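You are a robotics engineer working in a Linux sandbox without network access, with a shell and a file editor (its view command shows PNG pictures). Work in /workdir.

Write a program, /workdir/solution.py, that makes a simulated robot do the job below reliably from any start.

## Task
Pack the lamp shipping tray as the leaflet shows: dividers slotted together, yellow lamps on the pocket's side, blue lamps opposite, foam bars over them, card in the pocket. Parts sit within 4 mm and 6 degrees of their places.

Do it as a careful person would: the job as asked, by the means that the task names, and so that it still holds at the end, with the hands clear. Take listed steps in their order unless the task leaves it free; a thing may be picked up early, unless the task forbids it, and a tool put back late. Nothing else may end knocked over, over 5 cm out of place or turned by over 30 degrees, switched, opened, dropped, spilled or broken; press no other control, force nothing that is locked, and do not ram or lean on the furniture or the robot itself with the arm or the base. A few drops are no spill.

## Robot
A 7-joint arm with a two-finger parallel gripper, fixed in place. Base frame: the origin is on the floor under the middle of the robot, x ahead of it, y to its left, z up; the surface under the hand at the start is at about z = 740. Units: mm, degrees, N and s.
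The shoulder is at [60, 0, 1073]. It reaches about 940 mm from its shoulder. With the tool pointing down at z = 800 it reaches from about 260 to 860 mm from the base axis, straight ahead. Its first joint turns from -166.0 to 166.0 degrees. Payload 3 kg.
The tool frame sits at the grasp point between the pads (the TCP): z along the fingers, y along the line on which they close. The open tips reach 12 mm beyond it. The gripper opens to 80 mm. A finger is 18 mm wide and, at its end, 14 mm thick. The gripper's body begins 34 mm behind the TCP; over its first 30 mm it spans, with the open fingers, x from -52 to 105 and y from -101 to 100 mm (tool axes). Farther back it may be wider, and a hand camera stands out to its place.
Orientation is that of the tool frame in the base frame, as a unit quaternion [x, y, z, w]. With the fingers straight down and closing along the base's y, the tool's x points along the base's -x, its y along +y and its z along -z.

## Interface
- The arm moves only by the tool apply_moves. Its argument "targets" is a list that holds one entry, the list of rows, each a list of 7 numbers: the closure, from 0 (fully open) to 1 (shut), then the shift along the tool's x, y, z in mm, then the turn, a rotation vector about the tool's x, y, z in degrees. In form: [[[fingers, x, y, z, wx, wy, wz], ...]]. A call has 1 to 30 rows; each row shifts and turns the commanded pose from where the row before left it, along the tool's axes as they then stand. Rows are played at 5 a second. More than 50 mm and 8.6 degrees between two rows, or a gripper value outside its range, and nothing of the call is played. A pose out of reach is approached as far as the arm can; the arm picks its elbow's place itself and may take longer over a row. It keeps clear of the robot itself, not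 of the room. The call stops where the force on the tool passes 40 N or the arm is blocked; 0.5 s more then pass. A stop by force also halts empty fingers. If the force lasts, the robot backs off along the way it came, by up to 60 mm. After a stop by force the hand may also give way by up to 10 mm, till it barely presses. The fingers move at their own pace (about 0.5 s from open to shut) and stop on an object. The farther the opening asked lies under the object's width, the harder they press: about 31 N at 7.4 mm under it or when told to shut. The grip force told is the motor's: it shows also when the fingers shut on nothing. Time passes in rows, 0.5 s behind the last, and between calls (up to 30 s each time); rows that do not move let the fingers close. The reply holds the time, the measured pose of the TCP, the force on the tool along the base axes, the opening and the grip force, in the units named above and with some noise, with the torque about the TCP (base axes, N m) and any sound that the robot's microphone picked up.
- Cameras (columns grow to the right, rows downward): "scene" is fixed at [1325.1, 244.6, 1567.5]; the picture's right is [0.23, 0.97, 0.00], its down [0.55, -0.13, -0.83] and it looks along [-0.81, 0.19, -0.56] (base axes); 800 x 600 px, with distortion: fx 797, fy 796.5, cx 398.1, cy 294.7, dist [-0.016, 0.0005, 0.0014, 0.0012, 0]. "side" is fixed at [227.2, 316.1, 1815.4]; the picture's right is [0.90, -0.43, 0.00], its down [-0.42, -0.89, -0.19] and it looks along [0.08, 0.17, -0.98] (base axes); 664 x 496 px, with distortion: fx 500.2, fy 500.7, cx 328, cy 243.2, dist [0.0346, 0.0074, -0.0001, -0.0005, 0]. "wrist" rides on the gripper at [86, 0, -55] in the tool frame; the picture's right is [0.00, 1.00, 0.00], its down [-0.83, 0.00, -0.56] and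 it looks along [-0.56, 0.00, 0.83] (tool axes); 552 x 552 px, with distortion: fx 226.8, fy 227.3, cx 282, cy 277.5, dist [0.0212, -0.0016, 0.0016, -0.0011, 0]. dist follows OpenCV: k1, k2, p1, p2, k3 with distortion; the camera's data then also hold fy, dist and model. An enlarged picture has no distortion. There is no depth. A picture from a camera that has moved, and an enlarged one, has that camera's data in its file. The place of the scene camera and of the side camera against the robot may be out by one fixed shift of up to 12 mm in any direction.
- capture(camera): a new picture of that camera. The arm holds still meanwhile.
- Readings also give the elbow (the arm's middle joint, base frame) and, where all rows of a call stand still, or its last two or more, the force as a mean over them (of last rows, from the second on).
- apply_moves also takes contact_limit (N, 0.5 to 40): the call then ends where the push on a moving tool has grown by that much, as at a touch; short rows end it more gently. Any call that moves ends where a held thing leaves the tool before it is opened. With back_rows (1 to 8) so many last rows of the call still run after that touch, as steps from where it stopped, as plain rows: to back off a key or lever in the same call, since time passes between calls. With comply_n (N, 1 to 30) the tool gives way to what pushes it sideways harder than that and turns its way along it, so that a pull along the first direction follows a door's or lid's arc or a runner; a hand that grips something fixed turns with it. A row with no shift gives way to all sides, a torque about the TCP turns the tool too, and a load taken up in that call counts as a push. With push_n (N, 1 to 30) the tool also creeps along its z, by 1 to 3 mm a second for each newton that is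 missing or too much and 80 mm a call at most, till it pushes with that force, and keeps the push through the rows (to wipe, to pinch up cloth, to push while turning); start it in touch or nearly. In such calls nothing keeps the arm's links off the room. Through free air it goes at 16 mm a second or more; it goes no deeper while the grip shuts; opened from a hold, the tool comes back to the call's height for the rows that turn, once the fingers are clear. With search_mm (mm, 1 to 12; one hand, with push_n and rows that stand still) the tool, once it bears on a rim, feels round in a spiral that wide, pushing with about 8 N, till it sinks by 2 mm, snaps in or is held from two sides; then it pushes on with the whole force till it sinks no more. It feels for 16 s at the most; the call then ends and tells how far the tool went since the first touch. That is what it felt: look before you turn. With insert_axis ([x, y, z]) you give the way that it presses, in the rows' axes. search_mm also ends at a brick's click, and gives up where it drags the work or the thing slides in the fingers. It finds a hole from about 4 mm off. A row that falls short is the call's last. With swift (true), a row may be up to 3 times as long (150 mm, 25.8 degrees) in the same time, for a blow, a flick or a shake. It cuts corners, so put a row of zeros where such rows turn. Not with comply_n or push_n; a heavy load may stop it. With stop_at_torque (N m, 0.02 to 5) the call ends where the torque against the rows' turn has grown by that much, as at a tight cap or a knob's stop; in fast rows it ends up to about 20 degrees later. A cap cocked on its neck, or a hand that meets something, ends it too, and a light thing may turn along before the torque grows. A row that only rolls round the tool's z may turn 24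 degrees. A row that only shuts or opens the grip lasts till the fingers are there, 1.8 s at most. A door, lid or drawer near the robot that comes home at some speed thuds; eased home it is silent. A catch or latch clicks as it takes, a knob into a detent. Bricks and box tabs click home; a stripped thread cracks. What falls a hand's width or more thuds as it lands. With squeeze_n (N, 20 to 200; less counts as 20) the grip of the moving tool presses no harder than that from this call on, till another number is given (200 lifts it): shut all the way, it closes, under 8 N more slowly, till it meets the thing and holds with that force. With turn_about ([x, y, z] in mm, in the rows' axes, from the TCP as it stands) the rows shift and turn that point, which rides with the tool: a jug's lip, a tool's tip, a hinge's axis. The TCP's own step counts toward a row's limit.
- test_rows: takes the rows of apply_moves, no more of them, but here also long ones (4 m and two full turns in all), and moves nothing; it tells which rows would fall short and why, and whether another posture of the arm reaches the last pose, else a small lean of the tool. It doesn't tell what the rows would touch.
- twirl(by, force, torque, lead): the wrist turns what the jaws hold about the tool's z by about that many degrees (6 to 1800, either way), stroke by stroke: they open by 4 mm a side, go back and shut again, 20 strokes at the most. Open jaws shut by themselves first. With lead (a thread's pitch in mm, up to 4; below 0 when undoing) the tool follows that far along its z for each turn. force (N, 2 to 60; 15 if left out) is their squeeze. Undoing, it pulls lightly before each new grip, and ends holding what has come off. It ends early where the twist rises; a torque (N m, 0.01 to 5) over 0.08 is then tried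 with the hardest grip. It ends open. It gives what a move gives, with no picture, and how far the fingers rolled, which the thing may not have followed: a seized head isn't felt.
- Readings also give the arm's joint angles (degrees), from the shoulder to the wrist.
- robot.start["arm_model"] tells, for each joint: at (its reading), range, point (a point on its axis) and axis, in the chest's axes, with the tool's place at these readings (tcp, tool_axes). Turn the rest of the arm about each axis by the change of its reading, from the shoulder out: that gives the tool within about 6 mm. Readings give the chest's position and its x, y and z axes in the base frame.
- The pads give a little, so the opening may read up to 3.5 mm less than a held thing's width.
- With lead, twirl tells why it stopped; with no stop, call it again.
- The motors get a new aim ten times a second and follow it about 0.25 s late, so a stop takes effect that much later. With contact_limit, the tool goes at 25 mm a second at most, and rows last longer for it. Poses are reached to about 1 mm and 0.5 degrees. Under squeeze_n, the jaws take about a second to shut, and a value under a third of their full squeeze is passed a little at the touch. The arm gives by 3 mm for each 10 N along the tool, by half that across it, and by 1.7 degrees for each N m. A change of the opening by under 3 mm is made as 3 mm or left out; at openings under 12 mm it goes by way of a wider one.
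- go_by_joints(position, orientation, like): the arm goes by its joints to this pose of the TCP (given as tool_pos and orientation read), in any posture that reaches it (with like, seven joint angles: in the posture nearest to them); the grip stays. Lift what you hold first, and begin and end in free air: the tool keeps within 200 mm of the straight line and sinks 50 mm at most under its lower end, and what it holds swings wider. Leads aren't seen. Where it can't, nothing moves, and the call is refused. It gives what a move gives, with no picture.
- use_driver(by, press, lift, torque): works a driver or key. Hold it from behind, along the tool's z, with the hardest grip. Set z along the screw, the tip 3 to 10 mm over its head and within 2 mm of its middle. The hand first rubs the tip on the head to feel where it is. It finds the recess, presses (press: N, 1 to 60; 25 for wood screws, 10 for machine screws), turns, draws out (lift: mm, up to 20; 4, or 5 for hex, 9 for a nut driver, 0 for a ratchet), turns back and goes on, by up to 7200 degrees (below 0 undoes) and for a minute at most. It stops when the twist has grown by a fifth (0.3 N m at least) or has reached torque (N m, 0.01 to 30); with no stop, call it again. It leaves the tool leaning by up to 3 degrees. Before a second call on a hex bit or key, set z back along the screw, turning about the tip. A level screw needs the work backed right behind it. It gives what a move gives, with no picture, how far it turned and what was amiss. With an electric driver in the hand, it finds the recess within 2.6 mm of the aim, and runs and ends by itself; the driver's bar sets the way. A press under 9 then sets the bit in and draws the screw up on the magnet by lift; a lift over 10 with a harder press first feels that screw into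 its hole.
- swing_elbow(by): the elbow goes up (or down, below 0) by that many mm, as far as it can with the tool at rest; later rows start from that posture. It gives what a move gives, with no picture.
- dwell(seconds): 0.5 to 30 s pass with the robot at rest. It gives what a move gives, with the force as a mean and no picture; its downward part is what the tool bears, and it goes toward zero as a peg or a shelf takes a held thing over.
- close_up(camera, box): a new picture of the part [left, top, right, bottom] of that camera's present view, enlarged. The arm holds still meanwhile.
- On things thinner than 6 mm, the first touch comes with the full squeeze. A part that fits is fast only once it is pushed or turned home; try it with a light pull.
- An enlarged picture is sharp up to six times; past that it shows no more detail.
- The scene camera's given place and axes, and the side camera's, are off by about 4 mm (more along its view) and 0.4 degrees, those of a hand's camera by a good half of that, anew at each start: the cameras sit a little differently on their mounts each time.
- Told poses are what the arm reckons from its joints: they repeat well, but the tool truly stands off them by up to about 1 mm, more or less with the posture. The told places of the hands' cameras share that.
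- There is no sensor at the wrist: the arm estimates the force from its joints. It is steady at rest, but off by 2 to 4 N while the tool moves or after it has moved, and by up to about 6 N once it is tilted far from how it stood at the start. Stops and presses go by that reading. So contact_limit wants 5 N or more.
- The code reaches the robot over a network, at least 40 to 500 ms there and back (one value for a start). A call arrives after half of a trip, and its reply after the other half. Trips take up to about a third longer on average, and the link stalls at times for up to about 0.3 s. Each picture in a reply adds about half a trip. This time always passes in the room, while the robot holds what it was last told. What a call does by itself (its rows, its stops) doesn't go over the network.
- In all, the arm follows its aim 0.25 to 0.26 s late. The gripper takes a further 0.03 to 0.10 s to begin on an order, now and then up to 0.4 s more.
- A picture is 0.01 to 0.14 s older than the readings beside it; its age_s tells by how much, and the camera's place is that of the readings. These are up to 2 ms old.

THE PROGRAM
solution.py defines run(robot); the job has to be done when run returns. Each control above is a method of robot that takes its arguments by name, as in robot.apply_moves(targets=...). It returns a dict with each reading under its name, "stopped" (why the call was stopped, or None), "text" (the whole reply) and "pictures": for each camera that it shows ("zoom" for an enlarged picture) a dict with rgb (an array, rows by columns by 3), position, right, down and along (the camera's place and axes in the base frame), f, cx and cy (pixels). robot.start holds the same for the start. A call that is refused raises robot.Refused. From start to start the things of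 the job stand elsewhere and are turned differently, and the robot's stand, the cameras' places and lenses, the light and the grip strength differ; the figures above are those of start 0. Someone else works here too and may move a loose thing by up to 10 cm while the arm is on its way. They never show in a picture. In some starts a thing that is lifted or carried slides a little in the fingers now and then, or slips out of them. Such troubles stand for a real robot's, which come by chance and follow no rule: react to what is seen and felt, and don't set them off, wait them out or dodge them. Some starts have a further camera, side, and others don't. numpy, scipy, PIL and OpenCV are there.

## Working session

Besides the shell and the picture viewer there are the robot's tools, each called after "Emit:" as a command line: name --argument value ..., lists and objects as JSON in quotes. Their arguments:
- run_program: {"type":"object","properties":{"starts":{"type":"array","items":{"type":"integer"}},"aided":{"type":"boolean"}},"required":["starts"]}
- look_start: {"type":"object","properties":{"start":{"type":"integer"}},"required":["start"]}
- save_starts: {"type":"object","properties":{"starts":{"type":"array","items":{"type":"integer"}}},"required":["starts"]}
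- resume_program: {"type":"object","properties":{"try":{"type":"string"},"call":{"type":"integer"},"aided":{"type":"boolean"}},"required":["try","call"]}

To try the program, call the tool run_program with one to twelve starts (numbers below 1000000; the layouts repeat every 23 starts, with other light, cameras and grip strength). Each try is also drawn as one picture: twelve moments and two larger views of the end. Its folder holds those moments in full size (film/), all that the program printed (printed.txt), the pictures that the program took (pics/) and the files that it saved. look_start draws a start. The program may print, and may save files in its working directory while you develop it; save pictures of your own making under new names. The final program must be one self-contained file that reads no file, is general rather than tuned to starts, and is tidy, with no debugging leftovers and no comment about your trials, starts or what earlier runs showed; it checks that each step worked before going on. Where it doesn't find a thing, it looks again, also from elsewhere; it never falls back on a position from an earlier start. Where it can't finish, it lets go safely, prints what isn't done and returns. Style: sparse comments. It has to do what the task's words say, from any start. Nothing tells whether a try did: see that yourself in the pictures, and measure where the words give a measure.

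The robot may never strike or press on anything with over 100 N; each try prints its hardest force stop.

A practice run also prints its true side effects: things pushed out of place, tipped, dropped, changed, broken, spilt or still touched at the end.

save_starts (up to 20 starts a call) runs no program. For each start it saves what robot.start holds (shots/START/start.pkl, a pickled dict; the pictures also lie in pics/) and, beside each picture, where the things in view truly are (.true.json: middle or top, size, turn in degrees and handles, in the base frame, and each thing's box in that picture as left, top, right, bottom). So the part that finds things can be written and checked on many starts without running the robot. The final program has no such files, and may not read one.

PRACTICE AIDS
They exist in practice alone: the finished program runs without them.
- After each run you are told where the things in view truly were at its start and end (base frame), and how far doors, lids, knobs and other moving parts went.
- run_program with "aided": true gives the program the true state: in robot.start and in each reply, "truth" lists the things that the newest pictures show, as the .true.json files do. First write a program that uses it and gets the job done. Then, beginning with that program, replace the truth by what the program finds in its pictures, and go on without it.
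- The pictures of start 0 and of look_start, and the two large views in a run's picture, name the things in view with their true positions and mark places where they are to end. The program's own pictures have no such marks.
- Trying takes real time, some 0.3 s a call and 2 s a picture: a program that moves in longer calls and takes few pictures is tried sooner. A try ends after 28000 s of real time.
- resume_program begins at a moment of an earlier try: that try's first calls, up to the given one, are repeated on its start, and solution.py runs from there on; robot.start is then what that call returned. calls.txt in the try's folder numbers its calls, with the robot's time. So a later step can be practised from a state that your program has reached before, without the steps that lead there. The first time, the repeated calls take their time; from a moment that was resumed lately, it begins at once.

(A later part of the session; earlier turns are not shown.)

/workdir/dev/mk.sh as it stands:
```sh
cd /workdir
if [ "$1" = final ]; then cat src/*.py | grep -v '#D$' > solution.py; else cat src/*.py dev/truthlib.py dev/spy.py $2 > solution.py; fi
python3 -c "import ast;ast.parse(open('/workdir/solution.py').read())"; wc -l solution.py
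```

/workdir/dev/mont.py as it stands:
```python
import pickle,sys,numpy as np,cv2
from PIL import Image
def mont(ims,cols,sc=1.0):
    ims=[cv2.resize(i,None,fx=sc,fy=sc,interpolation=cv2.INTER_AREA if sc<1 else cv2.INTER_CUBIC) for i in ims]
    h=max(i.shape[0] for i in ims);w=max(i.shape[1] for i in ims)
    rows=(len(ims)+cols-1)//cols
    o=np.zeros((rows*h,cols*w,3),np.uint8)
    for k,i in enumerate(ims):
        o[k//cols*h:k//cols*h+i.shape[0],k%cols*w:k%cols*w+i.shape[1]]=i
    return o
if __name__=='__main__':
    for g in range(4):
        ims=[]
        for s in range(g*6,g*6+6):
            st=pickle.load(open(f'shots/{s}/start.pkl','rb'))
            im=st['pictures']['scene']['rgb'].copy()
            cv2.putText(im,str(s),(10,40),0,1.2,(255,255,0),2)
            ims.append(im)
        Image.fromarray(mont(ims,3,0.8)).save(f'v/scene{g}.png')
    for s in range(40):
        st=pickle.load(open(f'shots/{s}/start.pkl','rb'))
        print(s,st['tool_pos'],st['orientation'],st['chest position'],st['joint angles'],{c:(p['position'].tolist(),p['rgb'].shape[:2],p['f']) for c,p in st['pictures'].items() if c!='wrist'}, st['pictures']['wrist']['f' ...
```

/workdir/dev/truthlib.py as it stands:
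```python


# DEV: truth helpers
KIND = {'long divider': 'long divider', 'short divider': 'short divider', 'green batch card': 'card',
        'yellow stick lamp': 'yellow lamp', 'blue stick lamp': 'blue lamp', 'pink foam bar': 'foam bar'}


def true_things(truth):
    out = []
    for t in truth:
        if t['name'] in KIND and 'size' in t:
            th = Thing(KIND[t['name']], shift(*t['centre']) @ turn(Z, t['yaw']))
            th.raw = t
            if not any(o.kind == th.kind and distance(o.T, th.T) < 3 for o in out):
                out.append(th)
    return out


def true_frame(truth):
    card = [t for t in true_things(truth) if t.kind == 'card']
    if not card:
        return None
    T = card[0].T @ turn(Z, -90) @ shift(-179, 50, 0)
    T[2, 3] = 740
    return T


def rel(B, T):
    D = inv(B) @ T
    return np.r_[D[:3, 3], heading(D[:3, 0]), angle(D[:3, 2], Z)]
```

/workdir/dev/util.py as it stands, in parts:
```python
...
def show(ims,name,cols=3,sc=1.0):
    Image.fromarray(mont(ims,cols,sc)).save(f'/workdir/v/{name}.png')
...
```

View /workdir/v/k100.png

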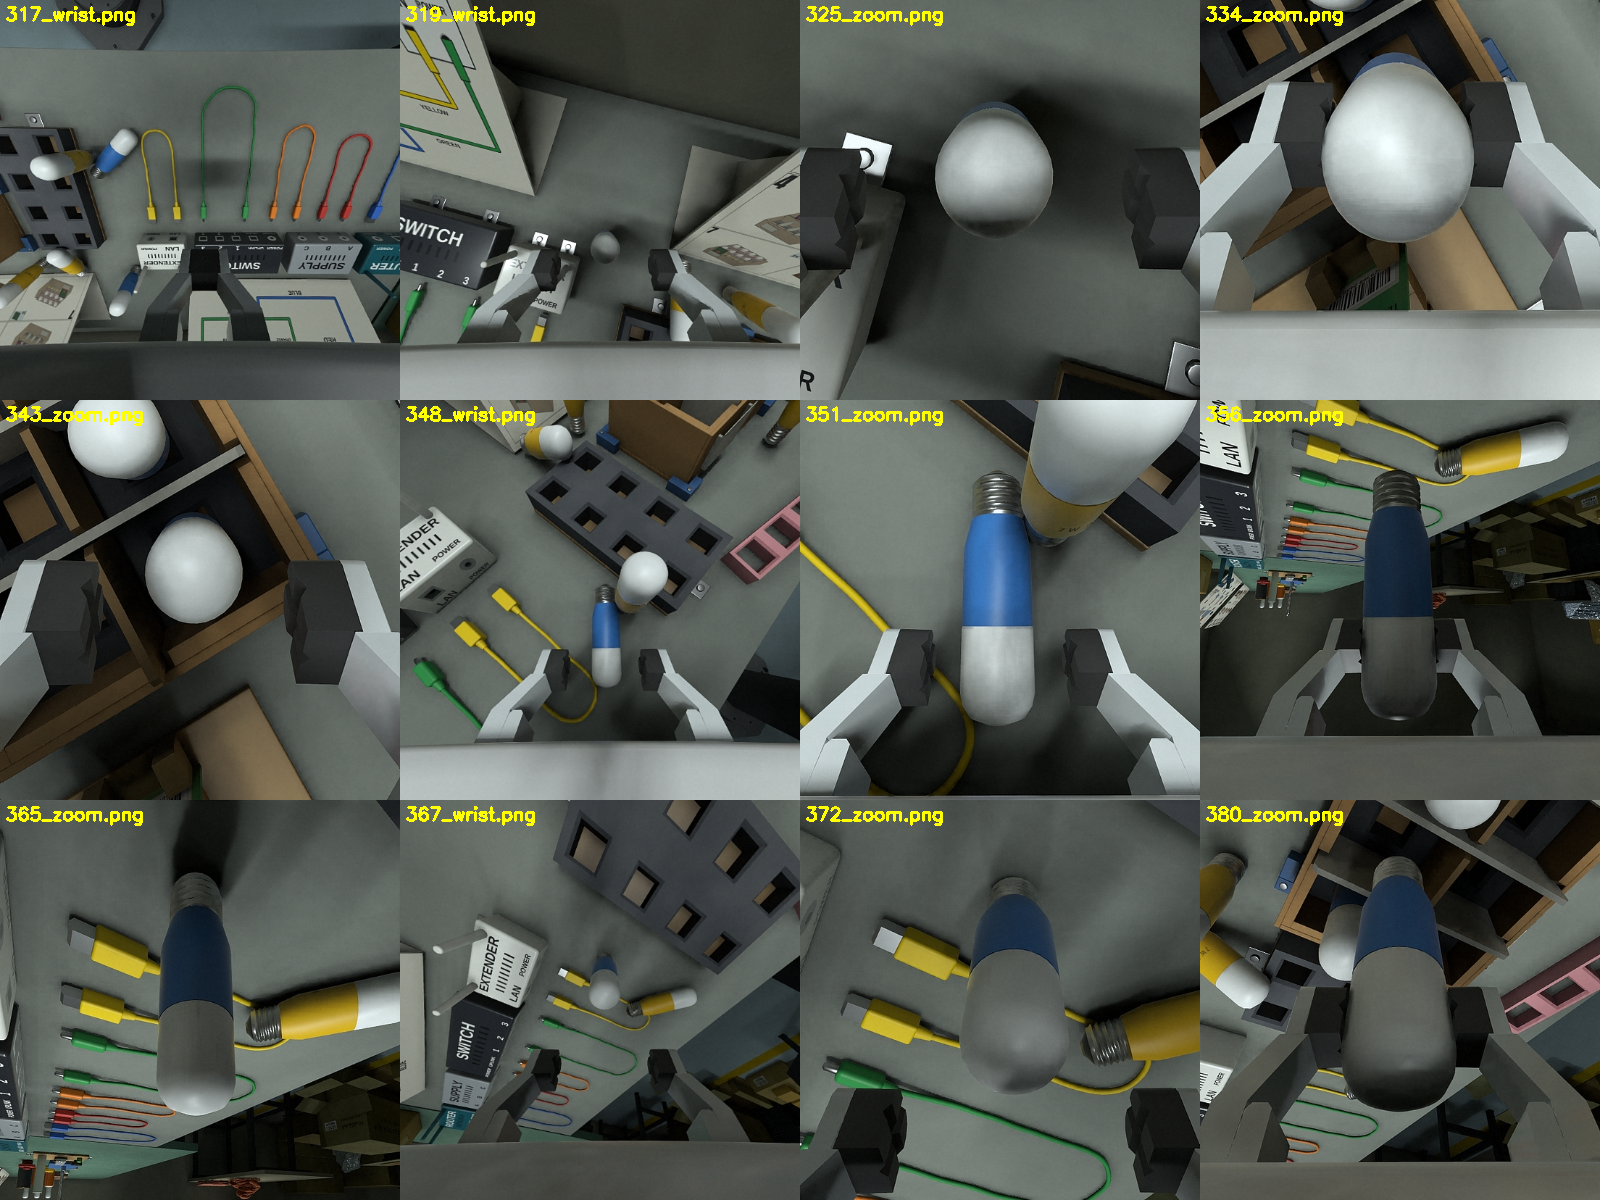

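Emit:
run_program --starts '[104,105,106,107]'

```text
start 104: the program ran to its end; ended at 1065 s after 683 calls; force stops 5, the hardest at 40 N; side effects: none; picture: runs/037_start104/film.png
truly, at the start (base frame, mm): long divider middle [620.0, 238.0, 765.0], turned 52.0 degrees; short divider middle [496.0, 310.0, 771.0], turned 45.0 degrees; short divider middle [520.0, 286.0, 771.0], turned 45.0 degrees; short divider middle [543.0, 263.0, 771.0], turned 45.0 degrees; green batch card middle [473.0, 333.0, 783.0], turned 45.0 degrees; yellow stick lamp middle [103.0, 474.0, 797.0], turned -145.0 degrees; yellow stick lamp middle [208.0, 801.0, 797.0], turned 76.0 degrees; yellow stick lamp middle [278.0, 815.0, 797.0], turned 92.0 degrees; yellow stick lamp middle [68.0, 700.0, 797.0], turned -161.0 degrees; pink foam bar middle [244.0, 329.0, 749.0], turned -49.0 degrees; blue stick lamp middle [14.0, 482.0, 797.0], turned 95.0 degrees; blue stick lamp middle [39.0, 643.0, 797.0], turned 151.0 degrees; blue stick lamp middle [179.0, 671.0, 805.0], turned -45.0 degrees; blue stick lamp middle [163.0, 762.0, 797.0], turned -153.0 degrees; pink foam bar middle [289.0, 402.0, 749.0], turned -45.0 degrees; yellow lead middle [2.0, 731.0, 743.0]
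truly, at the end (base frame, mm): long divider middle [381.0, 495.0, 799.0], turned 135.0 degrees; short divider middle [342.0, 533.0, 799.0], turned 45.0 degrees; short divider middle [380.0, 495.0, 799.0], turned 45.0 degrees; short divider middle [419.0, 456.0, 799.0], turned 45.0 degrees; green batch card middle [517.0, 370.0, 754.0], turned 135.0 degrees; yellow stick lamp middle [339.0, 491.0, 803.0], turned -145.0 degrees; yellow stick lamp middle [415.0, 414.0, 803.0], turned 136.0 degrees; yellow stick lamp middle [377.0, 453.0, 803.0], turned 18.0 degrees; yellow stick lamp middle [300.0, 529.0, 803.0], turned -162.0 degrees; pink foam bar middle [404.0, 518.0, 833.0], turned -45.0 degrees; blue stick lamp middle [385.0, 538.0, 803.0], turned 68.0 degrees; blue stick lamp middle [423.0, 500.0, 803.0], turned 152.0 degrees; blue stick lamp middle [347.0, 575.0, 803.0], turned -45.0 degrees; blue stick lamp middle [461.0, 461.0, 803.0], turned 162.0 degrees; pink foam bar middle [260.0, 332.0, 749.0], turned -41.0 degrees; lamp shipping tray middle [378.0, 492.0, 775.0], turned -45.0 degrees
Looking again: the foam bar does not slide
Looking again: the foam bar does not slide
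Looking again: the foam bar does not slide
Looking again: the foam bar does not slide
Looking again: the foam bar does not slide
Not packed: 1 x foam bar, 1 x card

start 105: the program ran to its end; ended at 844 s after 430 calls; force stops 0; side effects: none; picture: runs/037_start105/film.png
truly, at the start (base frame, mm): long divider middle [681.0, 149.0, 754.0], turned 53.0 degrees; short divider middle [567.0, 239.0, 771.0], turned 45.0 degrees; short divider middle [590.0, 216.0, 771.0], turned 45.0 degrees; short divider middle [614.0, 192.0, 771.0], turned 45.0 degrees; green batch card middle [544.0, 262.0, 783.0], turned 45.0 degrees; yellow stick lamp middle [71.0, 478.0, 797.0], turned 115.0 degrees; yellow stick lamp middle [401.0, 731.0, 797.0], turned 48.0 degrees; yellow stick lamp middle [200.0, 645.0, 797.0], turned 26.0 degrees; yellow stick lamp middle [366.0, 773.0, 797.0], turned -150.0 degrees; pink foam bar middle [343.0, 207.0, 749.0], turned 123.0 degrees; blue stick lamp middle [137.0, 612.0, 797.0], turned 39.0 degrees; blue stick lamp middle [246.0, 330.0, 797.0], turned -144.0 degrees; blue stick lamp middle [166.0, 398.0, 797.0], turned 103.0 degrees; blue stick lamp middle [105.0, 541.0, 797.0], turned 130.0 degrees; pink foam bar middle [336.0, 347.0, 749.0], turned -40.0 degrees; lamp shipping tray middle [450.0, 422.0, 775.0], turned -45.0 degrees
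truly, at the end (base frame, mm): long divider middle [453.0, 424.0, 799.0], turned -45.0 degrees; short divider middle [490.0, 386.0, 799.0], turned 45.0 degrees; short divider middle [453.0, 424.0, 799.0], turned 45.0 degrees; short divider middle [415.0, 462.0, 799.0], turned 45.0 degrees; green batch card middle [359.0, 407.0, 802.0], turned 135.0 degrees; yellow stick lamp middle [411.0, 419.0, 803.0], turned 175.0 degrees; yellow stick lamp middle [449.0, 381.0, 803.0], turned 3.0 degrees; yellow stick lamp middle [373.0, 458.0, 803.0], turned 26.0 degrees; yellow stick lamp middle [488.0, 343.0, 803.0], turned -134.0 degrees; pink foam bar middle [477.0, 447.0, 833.0], turned 135.0 degrees; blue stick lamp middle [496.0, 429.0, 803.0], turned 40.0 degrees; blue stick lamp middle [458.0, 466.0, 803.0], turned -84.0 degrees; blue stick lamp middle [534.0, 389.0, 803.0], turned 43.0 degrees; blue stick lamp middle [419.0, 504.0, 803.0], turned 130.0 degrees; pink foam bar middle [431.0, 400.0, 833.0], turned -45.0 degrees; lamp shipping tray middle [451.0, 421.0, 775.0], turned -45.0 degrees
The tray is packed.

start 106: the program ran to its end; ended at 631 s after 384 calls; force stops 0; side effects: none; picture: runs/037_start106/film.png
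truly, at the start (base frame, mm): long divider middle [662.0, -316.0, 765.0], turned -5.0 degrees; short divider middle [670.0, -182.0, 771.0], turned 0.0 degrees; short divider middle [670.0, -215.0, 771.0], turned 0.0 degrees; short divider middle [670.0, -248.0, 771.0], turned 0.0 degrees; green batch card middle [670.0, -149.0, 783.0], turned 0.0 degrees; yellow stick lamp middle [493.0, 240.0, 797.0], turned -175.0 degrees; yellow stick lamp middle [496.0, 84.0, 797.0], turned -172.0 degrees; yellow stick lamp middle [507.0, 327.0, 797.0], turned 8.0 degrees; yellow stick lamp middle [845.0, 194.0, 797.0], turned 178.0 degrees; pink foam bar middle [493.0, -85.0, 749.0], turned -91.0 degrees; blue stick lamp middle [552.0, 408.0, 797.0], turned 2.0 degrees; blue stick lamp middle [619.0, 387.0, 797.0], turned 23.0 degrees; blue stick lamp middle [724.0, 384.0, 797.0], turned 49.0 degrees; blue stick lamp middle [763.0, 298.0, 805.0], turned -90.0 degrees; pink foam bar middle [568.0, 13.0, 749.0], turned -87.0 degrees; lamp shipping tray middle [716.0, 30.0, 775.0], turned -90.0 degrees
truly, at the end (base frame, mm): long divider middle [720.0, 30.0, 799.0], turned 90.0 degrees; short divider middle [720.0, 85.0, 799.0], turned 0.0 degrees; short divider middle [720.0, 30.0, 799.0], turned 0.0 degrees; short divider middle [720.0, -24.0, 799.0], turned 0.0 degrees; green batch card middle [640.0, 85.0, 802.0], turned 90.0 degrees; yellow stick lamp middle [687.0, 57.0, 803.0], turned -175.0 degrees; yellow stick lamp middle [686.0, 3.0, 803.0], turned -172.0 degrees; yellow stick lamp middle [686.0, 111.0, 803.0], turned 8.0 degrees; yellow stick lamp middle [687.0, -51.0, 803.0], turned -138.0 degrees; pink foam bar middle [752.0, 30.0, 833.0], turned -90.0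 degrees; blue stick lamp middle [752.0, 111.0, 803.0], turned 2.0 degrees; blue stick lamp middle [753.0, -51.0, 803.0], turned 68.0 degrees; blue stick lamp middle [753.0, 3.0, 803.0], turned 49.0 degrees; blue stick lamp middle [753.0, 57.0, 803.0], turned -90.0 degrees; pink foam bar middle [686.0, 29.0, 833.0], turned -90.0 degrees; lamp shipping tray middle [716.0, 30.0, 775.0], turned -90.0 degrees
The tray is packed.

start 107: the program ran to its end; ended at 655 s after 395 calls; force stops 0; side effects: none; picture: runs/037_start107/film.png
truly, at the start (base frame, mm): long divider middle [690.0, 159.0, 765.0], turned 40.0 degrees; short divider middle [567.0, 239.0, 771.0], turned 45.0 degrees; short divider middle [590.0, 216.0, 771.0], turned 45.0 degrees; short divider middle [614.0, 192.0, 771.0], turned 45.0 degrees; green batch card middle [544.0, 262.0, 783.0], turned 45.0 degrees; yellow stick lamp middle [388.0, 667.0, 797.0], turned 67.0 degrees; yellow stick lamp middle [97.0, 475.0, 797.0], turned -6.0 degrees; yellow stick lamp middle [112.0, 577.0, 797.0], turned 55.0 degrees; yellow stick lamp middle [139.0, 642.0, 797.0], turned -154.0 degrees; pink foam bar middle [216.0, 329.0, 749.0], turned 127.0 degrees; blue stick lamp middle [213.0, 667.0, 797.0], turned -170.0 degrees; blue stick lamp middle [206.0, 556.0, 805.0], turned -45.0 degrees; blue stick lamp middle [400.0, 788.0, 797.0], turned -82.0 degrees; blue stick lamp middle [293.0, 644.0, 805.0], turned -45.0 degrees; pink foam bar middle [333.0, 325.0, 749.0], turned -45.0 degrees; yellow lead middle [73.0, 660.0, 743.0]
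truly, at the end (base frame, mm): long divider middle [453.0, 424.0, 799.0], turned 136.0 degrees; short divider middle [414.0, 461.0, 799.0], turned 45.0 degrees; short divider middle [492.0, 387.0, 799.0], turned 46.0 degrees; short divider middle [452.0, 424.0, 799.0], turned 45.0 degrees; green batch card middle [358.0, 409.0, 802.0], turned 135.0 degrees; yellow stick lamp middle [372.0, 458.0, 803.0], turned 67.0 degrees; yellow stick lamp middle [449.0, 382.0, 803.0], turned -6.0 degrees; yellow stick lamp middle [411.0, 420.0, 803.0], turned 41.0 degrees; yellow stick lamp middle [487.0, 343.0, 803.0], turned -154.0 degrees; pink foam bar middle [428.0, 401.0, 833.0], turned 135.0 degrees; blue stick lamp middle [533.0, 391.0, 803.0], turned -125.0 degrees; blue stick lamp middle [419.0, 504.0, 803.0], turned -45.0 degrees; blue stick lamp middle [457.0, 466.0, 803.0], turned 24.0 degrees; blue stick lamp middle [495.0, 429.0, 803.0], turned -45.0 degrees; pink foam bar middle [476.0, 447.0, 833.0], turned -45.0 degrees; lamp shipping tray middle [450.0, 421.0, 775.0], turned -45.0 degrees
truly, parts that move: light switch rocker turns from -7 (shut) to 7 (open) degrees: 7 at the start, 7 to 7 on the way, 7 at the end
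The tray is packed.
```

View /workdir/runs/037_start104/film.png

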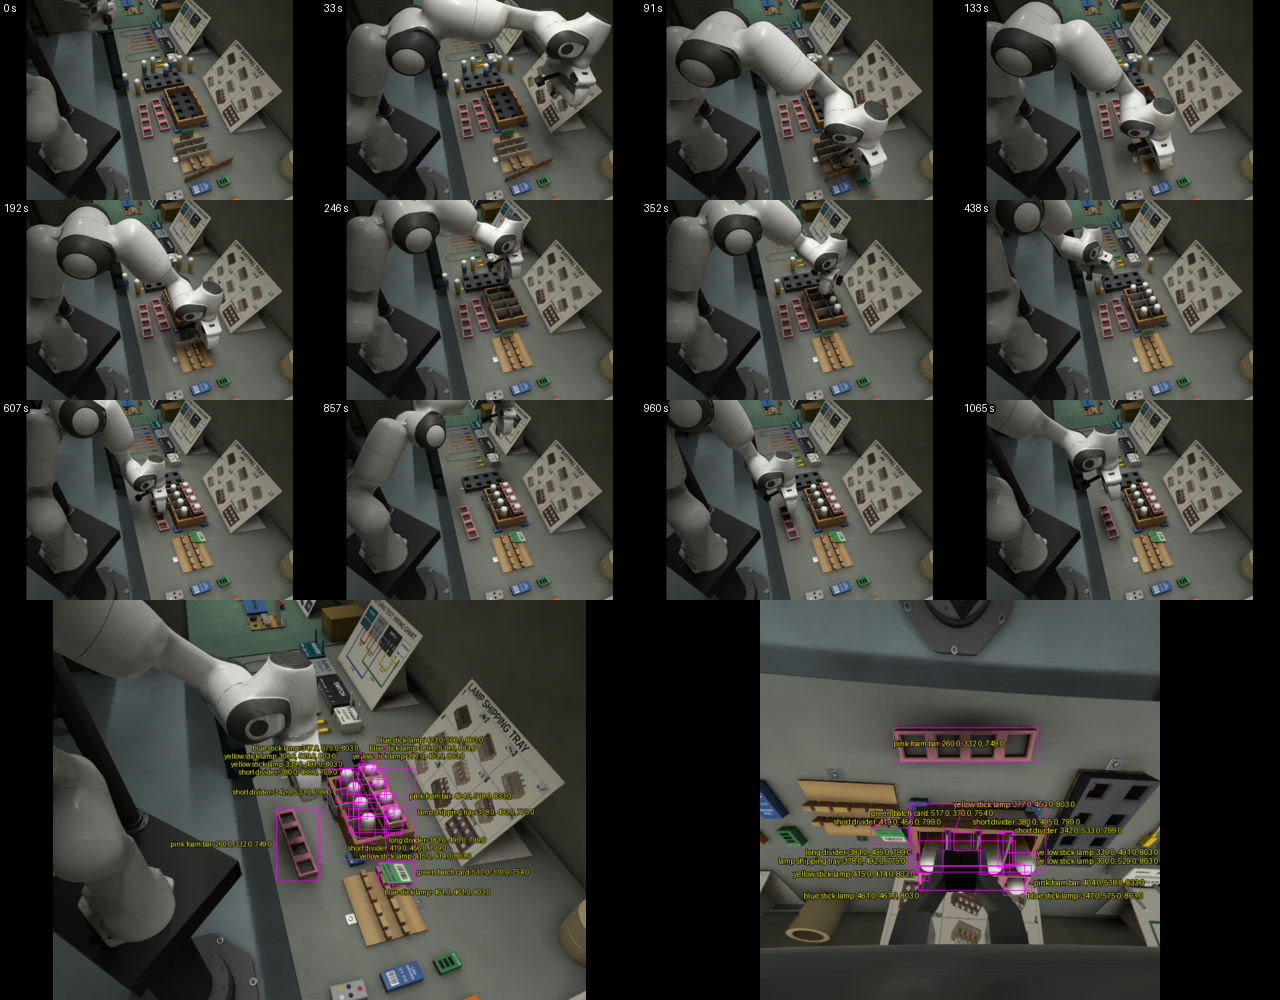

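```bash
cd /workdir && cat dev/spy.py; cat dev/sum.sh; grep -n '#D$' src/*.py; cat dev/off.py
```

```text
# DEV instrumentation
import pickle
import resource
import time
np.set_printoptions(suppress=True, linewidth=200, precision=1)
SPY = None


class Spy:
    def __init__(self, robot):
        self.robot, self.start, self.n, self.tag, self.last = robot, robot.start, 0, '', robot.start
        self.truth = robot.start.get('truth')
        self.Refused, self.calls, self.t0 = robot.Refused, 0, time.time()
        self.wides, self.seen = [], []
        self.B = true_frame(self.truth) if self.truth else None

    def __getattr__(self, name):
        def call(**kw):
            r = getattr(self.robot, name)(**kw)
            self.calls += 1
            self.truth = r.get('truth', self.truth)
            if name == 'capture' and self.tag == 'wide':
                self.wides = (self.wides + [r.get('truth') or []])[-7:]
                self.seen = sum(self.wides, [])
            if 'tool_pos' in r:
                self.last = r
            if r.get('stopped') and 'as was asked' not in r['stopped']:
                print('   stop@%d:' % self.calls, r['stopped'][:70], np.round(r.get('wrist_force', 0), 1))
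            if 'heard' in r['text']:
                print('   sound@%d:' % self.calls, [l for l in r['text'].split('\n') if 'heard' in l][:2])
            if name in ('capture', 'close_up'):
                d = dict(list(r['pictures'].values())[0])
                d.update(png=cv2.imencode('.png', d['rgb'][..., ::-1])[1].tobytes(), truth=r.get('truth'), call=self.calls,
                         tool_pos=self.last['tool_pos'], orientation=self.last['orientation'], grip=self.last['grip_width'])
                del d['rgb']
                pickle.dump(d, open('p%03d_%s.pkl' % (self.n, self.tag.replace(' ', '_')), 'wb'))
                self.n += 1
            return r
        return call


def spy(robot):
    global SPY
    SPY = Spy(robot)
    return SPY


def tag(name):
    SPY.tag = name


def calls():
    return '[call %d p%d t%.0f real %.0f cpu %.0f %dMB]' % (SPY.calls, SPY.n, SPY.last['time_s'], time.time() - SPY.t0, time.process_time(), resource.getrusage(0).ru_maxrss / 1e3)


def dbg(*a):
    print(*a)


def true_T():
    return SPY.B if SPY.B is not None else np.eye(4)


def err(kind, T, truth=None):
    if not SPY.truth:
        return ''
    c = [t for t in true_things(truth or SPY.truth) if t.kind == kind]
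    if not c:
        return 'unseen'
    t = min(c, key=lambda t: distance(t.T, T))
    return 'err%s tilt %.0f/%.0f' % (true_T()[:3, :3].T @ (T[:3, 3] - t.T[:3, 3]), angle(T[:3, 2], Z), t.raw['tilt'])


def report(job):
    b = job.bench
    for t in b.things:
        if t in b.loose(t.kind):
            print('  stock', t.kind, rel(b.T, t.T).round(), err(t.kind, t.T, SPY.seen))
    print('  missing', {k: job.missing(k) for k in PLACES if job.missing(k)}, 'front', b.front, calls())
    save(job, 'state%03d.pkl' % SPY.n)


def save(job, name):
    b = job.bench
    pickle.dump(dict(T=b.T, tray=b.tray, stand=b.stand, rack=b.rack, fixtures=b.fixtures, sheets=b.sheets, clutter=b.clutter, front=b.front,
                     things=[(t.kind, t.T) for t in b.things], mount=job.camera.mount, grey=job.camera.grey, tool=job.arm.T), open(name, 'wb'))


def finish(job):
    if job.bench:
        save(job, 'state_end.pkl')
    print('END', calls())
    print(' ' * 2500)
# usage: sum.sh RUNNUMBER
cd /workdir; for d in runs/$1_start*; do echo "== $d"; grep -E "Looking|Stopped|MOVED|STAGE|missing \{'|stop@|sound@|END|Not packed|down \([^0]|down \(0, [^0]|Error|line " $d/printed.txt | cut -c1-${2:-170} | head -${3:-30}; done
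src/f_find.py:217:        dbg('      ', kind, rel(bench.T, f.T).round(), 'e%.2f c%.2f' % (f.edges, f.colour))  #D
src/g_job.py:47:            dbg('UNWIND', np.round(arm.joints))  #D
src/g_job.py:69:            tag('wide' if spots is LOOKOUTS else 'further')  #D
src/g_job.py:94:            dbg('leaflet', rel(self.bench.T, found.T).round(), 'e%.2f c%.2f' % (found.edges, found.colour))  #D
src/g_job.py:105:        dbg(kind, rel(self.bench.T, found.T).round(), 'e%.2f c%.2f' % (found.edges, found.colour))  #D
src/g_job.py:119:                tag('cal')  #D
src/g_job.py:122:        dbg('calibrated', len(views), rel(true_T(), T), self.camera.mount, misfit)  #D
src/g_job.py:191:            report(self)  #D
src/g_job.py:196:        report(self)  #D
src/g_job.py:210:        dbg('   look', 'e%.2f c%.2f' % (here.edges, here.colour), 'shift', rel(thing.T, stays.T)[:3], err(kind, stays.T))  #D
src/g_job.py:214:                    dbg('   MOVED by', rel(thing.T, f.T), err(kind, f.T))  #D
src/g_job.py:253:            tag(('pre ', 'low ')[step] + thing.kind)  #D
src/g_job.py:291:        dbg('   gripped', arm.width, arm.squeeze, 'off', off, 'touched' * touched, np.round(arm.joints))  #D
src/g_job.py:308:            dbg('   in hand', err(kind, tool @ inv(G)))  #D
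src/g_job.py:311:        tag('hand ' + kind)  #D
src/g_job.py:314:        dbg('   in hand e%.2f -> %.2f' % (before.edges, now.edges), rel(T, now.T), 'was', err(kind, T), 'now', err(kind, now.T))  #D
src/g_job.py:341:            dbg('   down', (x, y), 'aim', end, 'height %.1f' % height, arm.force, arm.width)  #D
src/g_job.py:363:        dbg('   pressed, left %.1f' % height, arm.force)  #D
src/g_job.py:371:        tag('post ' + kind)  #D
src/g_job.py:377:            dbg('   seated e%.2f c%.2f' % (seated.edges, seated.colour), rel(T, seated.T))  #D
src/g_job.py:380:        dbg('   rests e%.2f c%.2f' % (found.edges, found.colour), rel(T, found.T), err(kind, found.T), 'true', err(kind, T))  #D
src/g_job.py:392:        dbg('   slid', stuck, 'rise %.1f' % rise, arm.force, rel(self.bench.T, arm.T))  #D
src/g_job.py:402:        dbg(kind, 'packs' if plan.final else 'STAGE' + ' SLIDE' * plan.hold.slides, 'cost %.0f' % plan.cost, 'G', plan.hold.G[:3, 3], rotvec((plan.hold.G @ FINGERS_DOWN)[:3, :3]).round(), 'from', rel(self.bench.T, plan.source).round(), 'to', rel(self.bench.T, plan.target).round(), calls())  #D
src/g_job.py:455:                dbg(calls())  #D
src/g_job.py:462:    robot = spy(robot)  #D
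src/g_job.py:467:    finish(job)  #D
# offline job on a recorded run
from lib import *
import resource
class Fake: pass
def restore(run,state='state012.pkl'):
    d=pickle.load(open(f'/workdir/runs/{run}/{state}','rb'))
    b=Bench(d['T']); b.tray,b.stand,b.rack,b.fixtures,b.clutter,b.front=[d[k] for k in('tray','stand','rack','fixtures','clutter','front')]
    b.sheets=d.get('sheets',[]); b.things=[Thing(k,T) for k,T in d['things']]
    j=Job.__new__(Job); j.bench=b; j.camera=Camera(); j.camera.mount=d['mount']; j.camera.grey=d['grey']; j.arm=Fake(); j.arm.T=d['tool']; j.held=None; j.lookouts={}; j.aside=0
    j.first_views=[view(f,j.camera) for f in pics(run,'wide')[:7]]
    return j
def report(j):
    for t in j.bench.things: dbg('  stock',t.kind,rel(j.bench.T,t.T).round())
def mem(): return resource.getrusage(0).ru_maxrss//1000
import lib; lib.report=report
def case(run,n):
    """job and the seven wide views that end before picture n, with the state of that moment"""
    j=restore(run,'state%03d.pkl'%n)
    vs=[view(pics(run,'%03d_wide'%k)[0],j.camera) for k in range(n-7,n)]
    tr=true_things(sum([v.d['truth'] for v in vs],[]))
    return j,vs,tr
```

```bash
cd /workdir/runs/037_start104 && cat printed.txt; grep -v apply_moves calls.txt | awk '$2>430' | tr '\n' ';' | cut -c1-2500; echo; ls pics | grep png | tr '\n' ' '; cat pics/$(ls pics | grep json | tail -1)
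```

```text
Looking again: the foam bar does not slide
Looking again: the foam bar does not slide
Looking again: the foam bar does not slide
Looking again: the foam bar does not slide
Looking again: the foam bar does not slide
Not packed: 1 x foam bar, 1 x card
261 434.3 s capture;266 440.0 s close_up;274 453.9 s swing_elbow;275 453.9 s close_up;283 464.1 s close_up;285 470.9 s swing_elbow;286 471.0 s capture;288 474.4 s close_up;296 488.4 s close_up;304 498.0 s close_up;306 501.8 s capture;311 508.1 s capture;326 528.5 s close_up;328 536.1 s capture;333 541.8 s close_up;348 567.7 s close_up;350 575.9 s capture;355 582.1 s capture;362 590.4 s capture;364 598.8 s capture;369 605.2 s capture;376 613.2 s capture;378 621.7 s capture;383 628.1 s capture;395 643.2 s capture;400 647.5 s capture;405 651.9 s capture;410 656.4 s capture;415 661.1 s capture;420 665.6 s capture;423 668.8 s capture;425 687.6 s capture;430 693.8 s capture;437 701.6 s capture;439 709.3 s capture;444 715.5 s capture;449 721.8 s capture;451 729.5 s capture;456 735.6 s capture;461 741.9 s capture;463 749.4 s capture;468 755.6 s capture;475 764.7 s capture;477 772.4 s capture;482 778.8 s capture;486 784.0 s capture;488 791.5 s capture;493 798.6 s capture;500 806.1 s capture;502 813.6 s capture;507 819.8 s capture;514 827.2 s capture;516 834.5 s capture;521 840.6 s capture;533 855.1 s capture;535 857.1 s capture;540 861.6 s capture;543 864.6 s capture;548 869.1 s capture;553 873.7 s capture;558 878.2 s capture;560 897.0 s capture;565 903.2 s capture;577 917.5 s capture;582 921.8 s capture;586 925.4 s capture;589 928.4 s capture;594 933.0 s capture;599 937.7 s capture;604 942.2 s capture;606 959.7 s capture;611 965.9 s capture;618 973.7 s capture;620 982.2 s capture;625 988.4 s capture;637 1003.0 s capture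;642 1007.4 s capture;647 1011.8 s capture;652 1016.3 s capture;657 1020.9 s capture;662 1025.4 s capture;664 1028.8 s swing_elbow;668 1031.1 s capture;670 1048.4 s capture;675 1054.6 s capture;

000_scene.png 000_side.png 000_wrist.png 006_wrist.png 012_wrist.png 019_wrist.png 025_wrist.png 031_wrist.png 036_wrist.png 042_wrist.png 045_zoom.png 047_zoom.png 050_zoom.png 052_zoom.png 055_zoom.png 058_wrist.png 064_wrist.png 082_zoom.png 085_wrist.png 090_zoom.png 107_zoom.png 109_wrist.png 115_zoom.png 132_zoom.png 134_wrist.png 140_zoom.png 157_zoom.png 159_wrist.png 165_zoom.png 174_zoom.png 182_zoom.png 185_wrist.png 190_zoom.png 196_zoom.png 204_zoom.png 207_wrist.png 212_zoom.png 221_zoom.png 229_zoom.png 231_wrist.png 237_zoom.png 245_zoom.png 252_zoom.png 254_wrist.png 258_zoom.png 266_zoom.png 275_zoom.png 277_wrist.png 280_zoom.png 286_zoom.png 294_zoom.png 296_wrist.png 302_zoom.png 311_zoom.png 320_zoom.png 323_wrist.png 325_zoom.png 334_zoom.png 342_zoom.png 344_wrist.png 349_wrist.png 365_zoom.png 367_wrist.png 372_zoom.png 388_zoom.png 391_wrist.png 396_wrist.png 403_wrist.png 405_wrist.png 410_wrist.png 418_wrist.png 420_wrist.png 425_wrist.png 438_wrist.png 443_wrist.png 448_wrist.png 453_wrist.png 458_wrist.png 463_wrist.png 466_wrist.png 469_wrist.png 474_wrist.png 481_wrist.png 483_wrist.png 488_wrist.png 493_wrist.png 496_wrist.png 501_wrist.png 506_wrist.png 508_wrist.png 513_wrist.png 520_wrist.png 523_wrist.png 528_wrist.png 532_wrist.png 534_wrist.png 539_wrist.png 546_wrist.png 549_wrist.png 554_wrist.png 561_wrist.png 563_wrist.png 568_wrist.png 580_wrist.png 583_wrist.png 588_wrist.png 591_wrist.png 596_wrist.png 601_wrist.png 606_wrist.png 608_wrist.png 614_wrist.png 626_wrist.png 631_wrist.png 635_wrist.png 638_wrist.png 643_wrist.png 648_wrist.png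 653_wrist.png 656_wrist.png 661_wrist.png 668_wrist.png 670_wrist.png 675_wrist.png 687_wrist.png 692_wrist.png 698_wrist.png 703_wrist.png 708_wrist.png 713_wrist.png 719_wrist.png 721_wrist.png 726_wrist.png {"position": [210.8, 276.1, 836.7], "right": [-0.746, 0.6659, 0.0004], "down": [0.5494, 0.6151, 0.5656], "along": [0.3763, 0.4221, -0.8248], "f": 226.8, "cx": 282.0, "cy": 277.5, "fy": 227.3, "dist": [0.0212, -0.0016, 0.0016, -0.0011, 0], "model": "radial", "age_s": 0.114}
```

```bash
cd /workdir/runs/037_start104 && python3 - <<'E'
import sys,glob,numpy as np,cv2
sys.path.insert(0,'/workdir/dev')
from util import show
from PIL import Image
fs=sorted(glob.glob('pics/*.png'))
sel=[f for f in fs if 342<=int(f.split('/')[1][:3])<=425]
print(sel)
ims=[]
for f in sel[:16]:
    im=cv2.resize(np.array(Image.open(f).convert('RGB')),(400,400)); cv2.putText(im,f[5:],(5,20),0,.6,(255,255,0),2); ims.append(im)
show(ims,'k104',4)
E
ls film; cd /workdir; sh dev/mk.sh dev
```

```text
['pics/342_zoom.png', 'pics/344_wrist.png', 'pics/349_wrist.png', 'pics/365_zoom.png', 'pics/367_wrist.png', 'pics/372_zoom.png', 'pics/388_zoom.png', 'pics/391_wrist.png', 'pics/396_wrist.png', 'pics/403_wrist.png', 'pics/405_wrist.png', 'pics/410_wrist.png', 'pics/418_wrist.png', 'pics/420_wrist.png', 'pics/425_wrist.png']
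00_0s.png
01_33s.png
02_91s.png
03_133s.png
04_192s.png
05_246s.png
06_352s.png
07_438s.png
08_607s.png
09_857s.png
10_960s.png
11_1065s.png
2076 solution.py
```

View /workdir/v/k104.png

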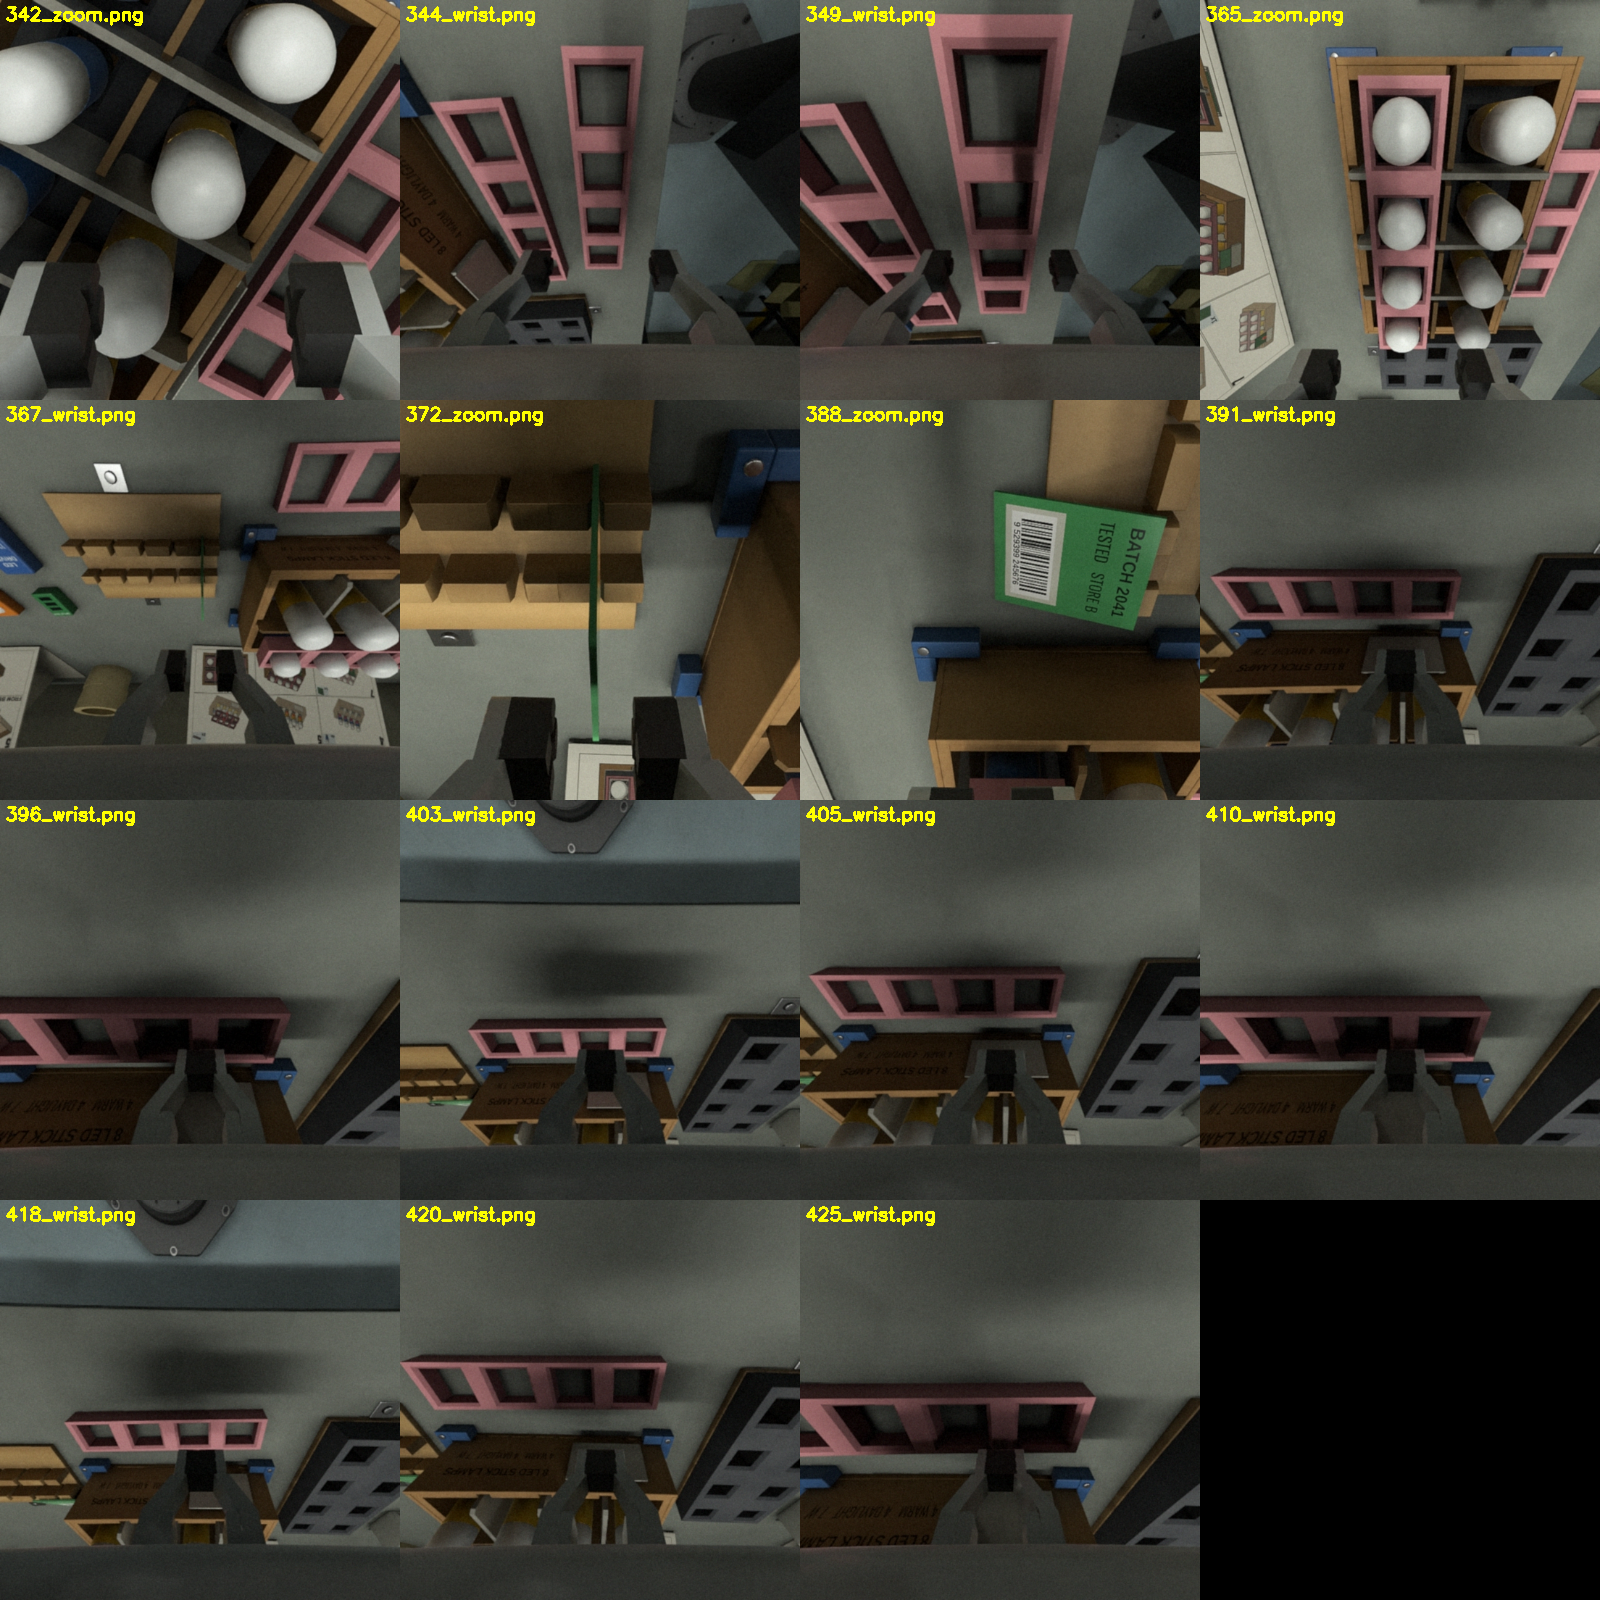

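Emit:
run_program --starts '[104]' --aided true

```text
start 104: the program ran to its end; ended at 634 s after 389 calls; force stops 0; side effects: none; picture: runs/038_start104/film.png
truly, at the start (base frame, mm): long divider middle [620.0, 238.0, 765.0], turned 52.0 degrees; short divider middle [496.0, 310.0, 771.0], turned 45.0 degrees; short divider middle [520.0, 286.0, 771.0], turned 45.0 degrees; short divider middle [543.0, 263.0, 771.0], turned 45.0 degrees; green batch card middle [473.0, 333.0, 783.0], turned 45.0 degrees; yellow stick lamp middle [103.0, 474.0, 797.0], turned -145.0 degrees; yellow stick lamp middle [208.0, 801.0, 797.0], turned 76.0 degrees; yellow stick lamp middle [278.0, 815.0, 797.0], turned 92.0 degrees; yellow stick lamp middle [68.0, 700.0, 797.0], turned -161.0 degrees; pink foam bar middle [244.0, 329.0, 749.0], turned -49.0 degrees; blue stick lamp middle [14.0, 482.0, 797.0], turned 95.0 degrees; blue stick lamp middle [39.0, 643.0, 797.0], turned 151.0 degrees; blue stick lamp middle [179.0, 671.0, 805.0], turned -45.0 degrees; blue stick lamp middle [163.0, 762.0, 797.0], turned -153.0 degrees; pink foam bar middle [289.0, 402.0, 749.0], turned -45.0 degrees; yellow lead middle [2.0, 731.0, 743.0]
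truly, at the end (base frame, mm): long divider middle [382.0, 495.0, 799.0], turned 135.0 degrees; short divider middle [420.0, 457.0, 799.0], turned 45.0 degrees; short divider middle [382.0, 495.0, 799.0], turned 45.0 degrees; short divider middle [344.0, 533.0, 799.0], turned 45.0 degrees; green batch card middle [288.0, 478.0, 802.0], turned 135.0 degrees; yellow stick lamp middle [377.0, 453.0, 803.0], turned -145.0 degrees; yellow stick lamp middle [416.0, 414.0, 803.0], turned 136.0 degrees; yellow stick lamp middle [340.0, 491.0, 803.0], turned 18.0 degrees; yellow stick lamp middle [301.0, 528.0, 803.0], turned -161.0 degrees; pink foam bar middle [405.0, 519.0, 833.0], turned -45.0 degrees; blue stick lamp middle [386.0, 538.0, 803.0], turned 65.0 degrees; blue stick lamp middle [424.0, 499.0, 803.0], turned 152.0 degrees; blue stick lamp middle [348.0, 576.0, 803.0], turned -44.0 degrees; blue stick lamp middle [463.0, 461.0, 803.0], turned 162.0 degrees; pink foam bar middle [359.0, 471.0, 833.0], turned 135.0 degrees; lamp shipping tray middle [379.0, 492.0, 775.0], turned -45.0 degrees
```

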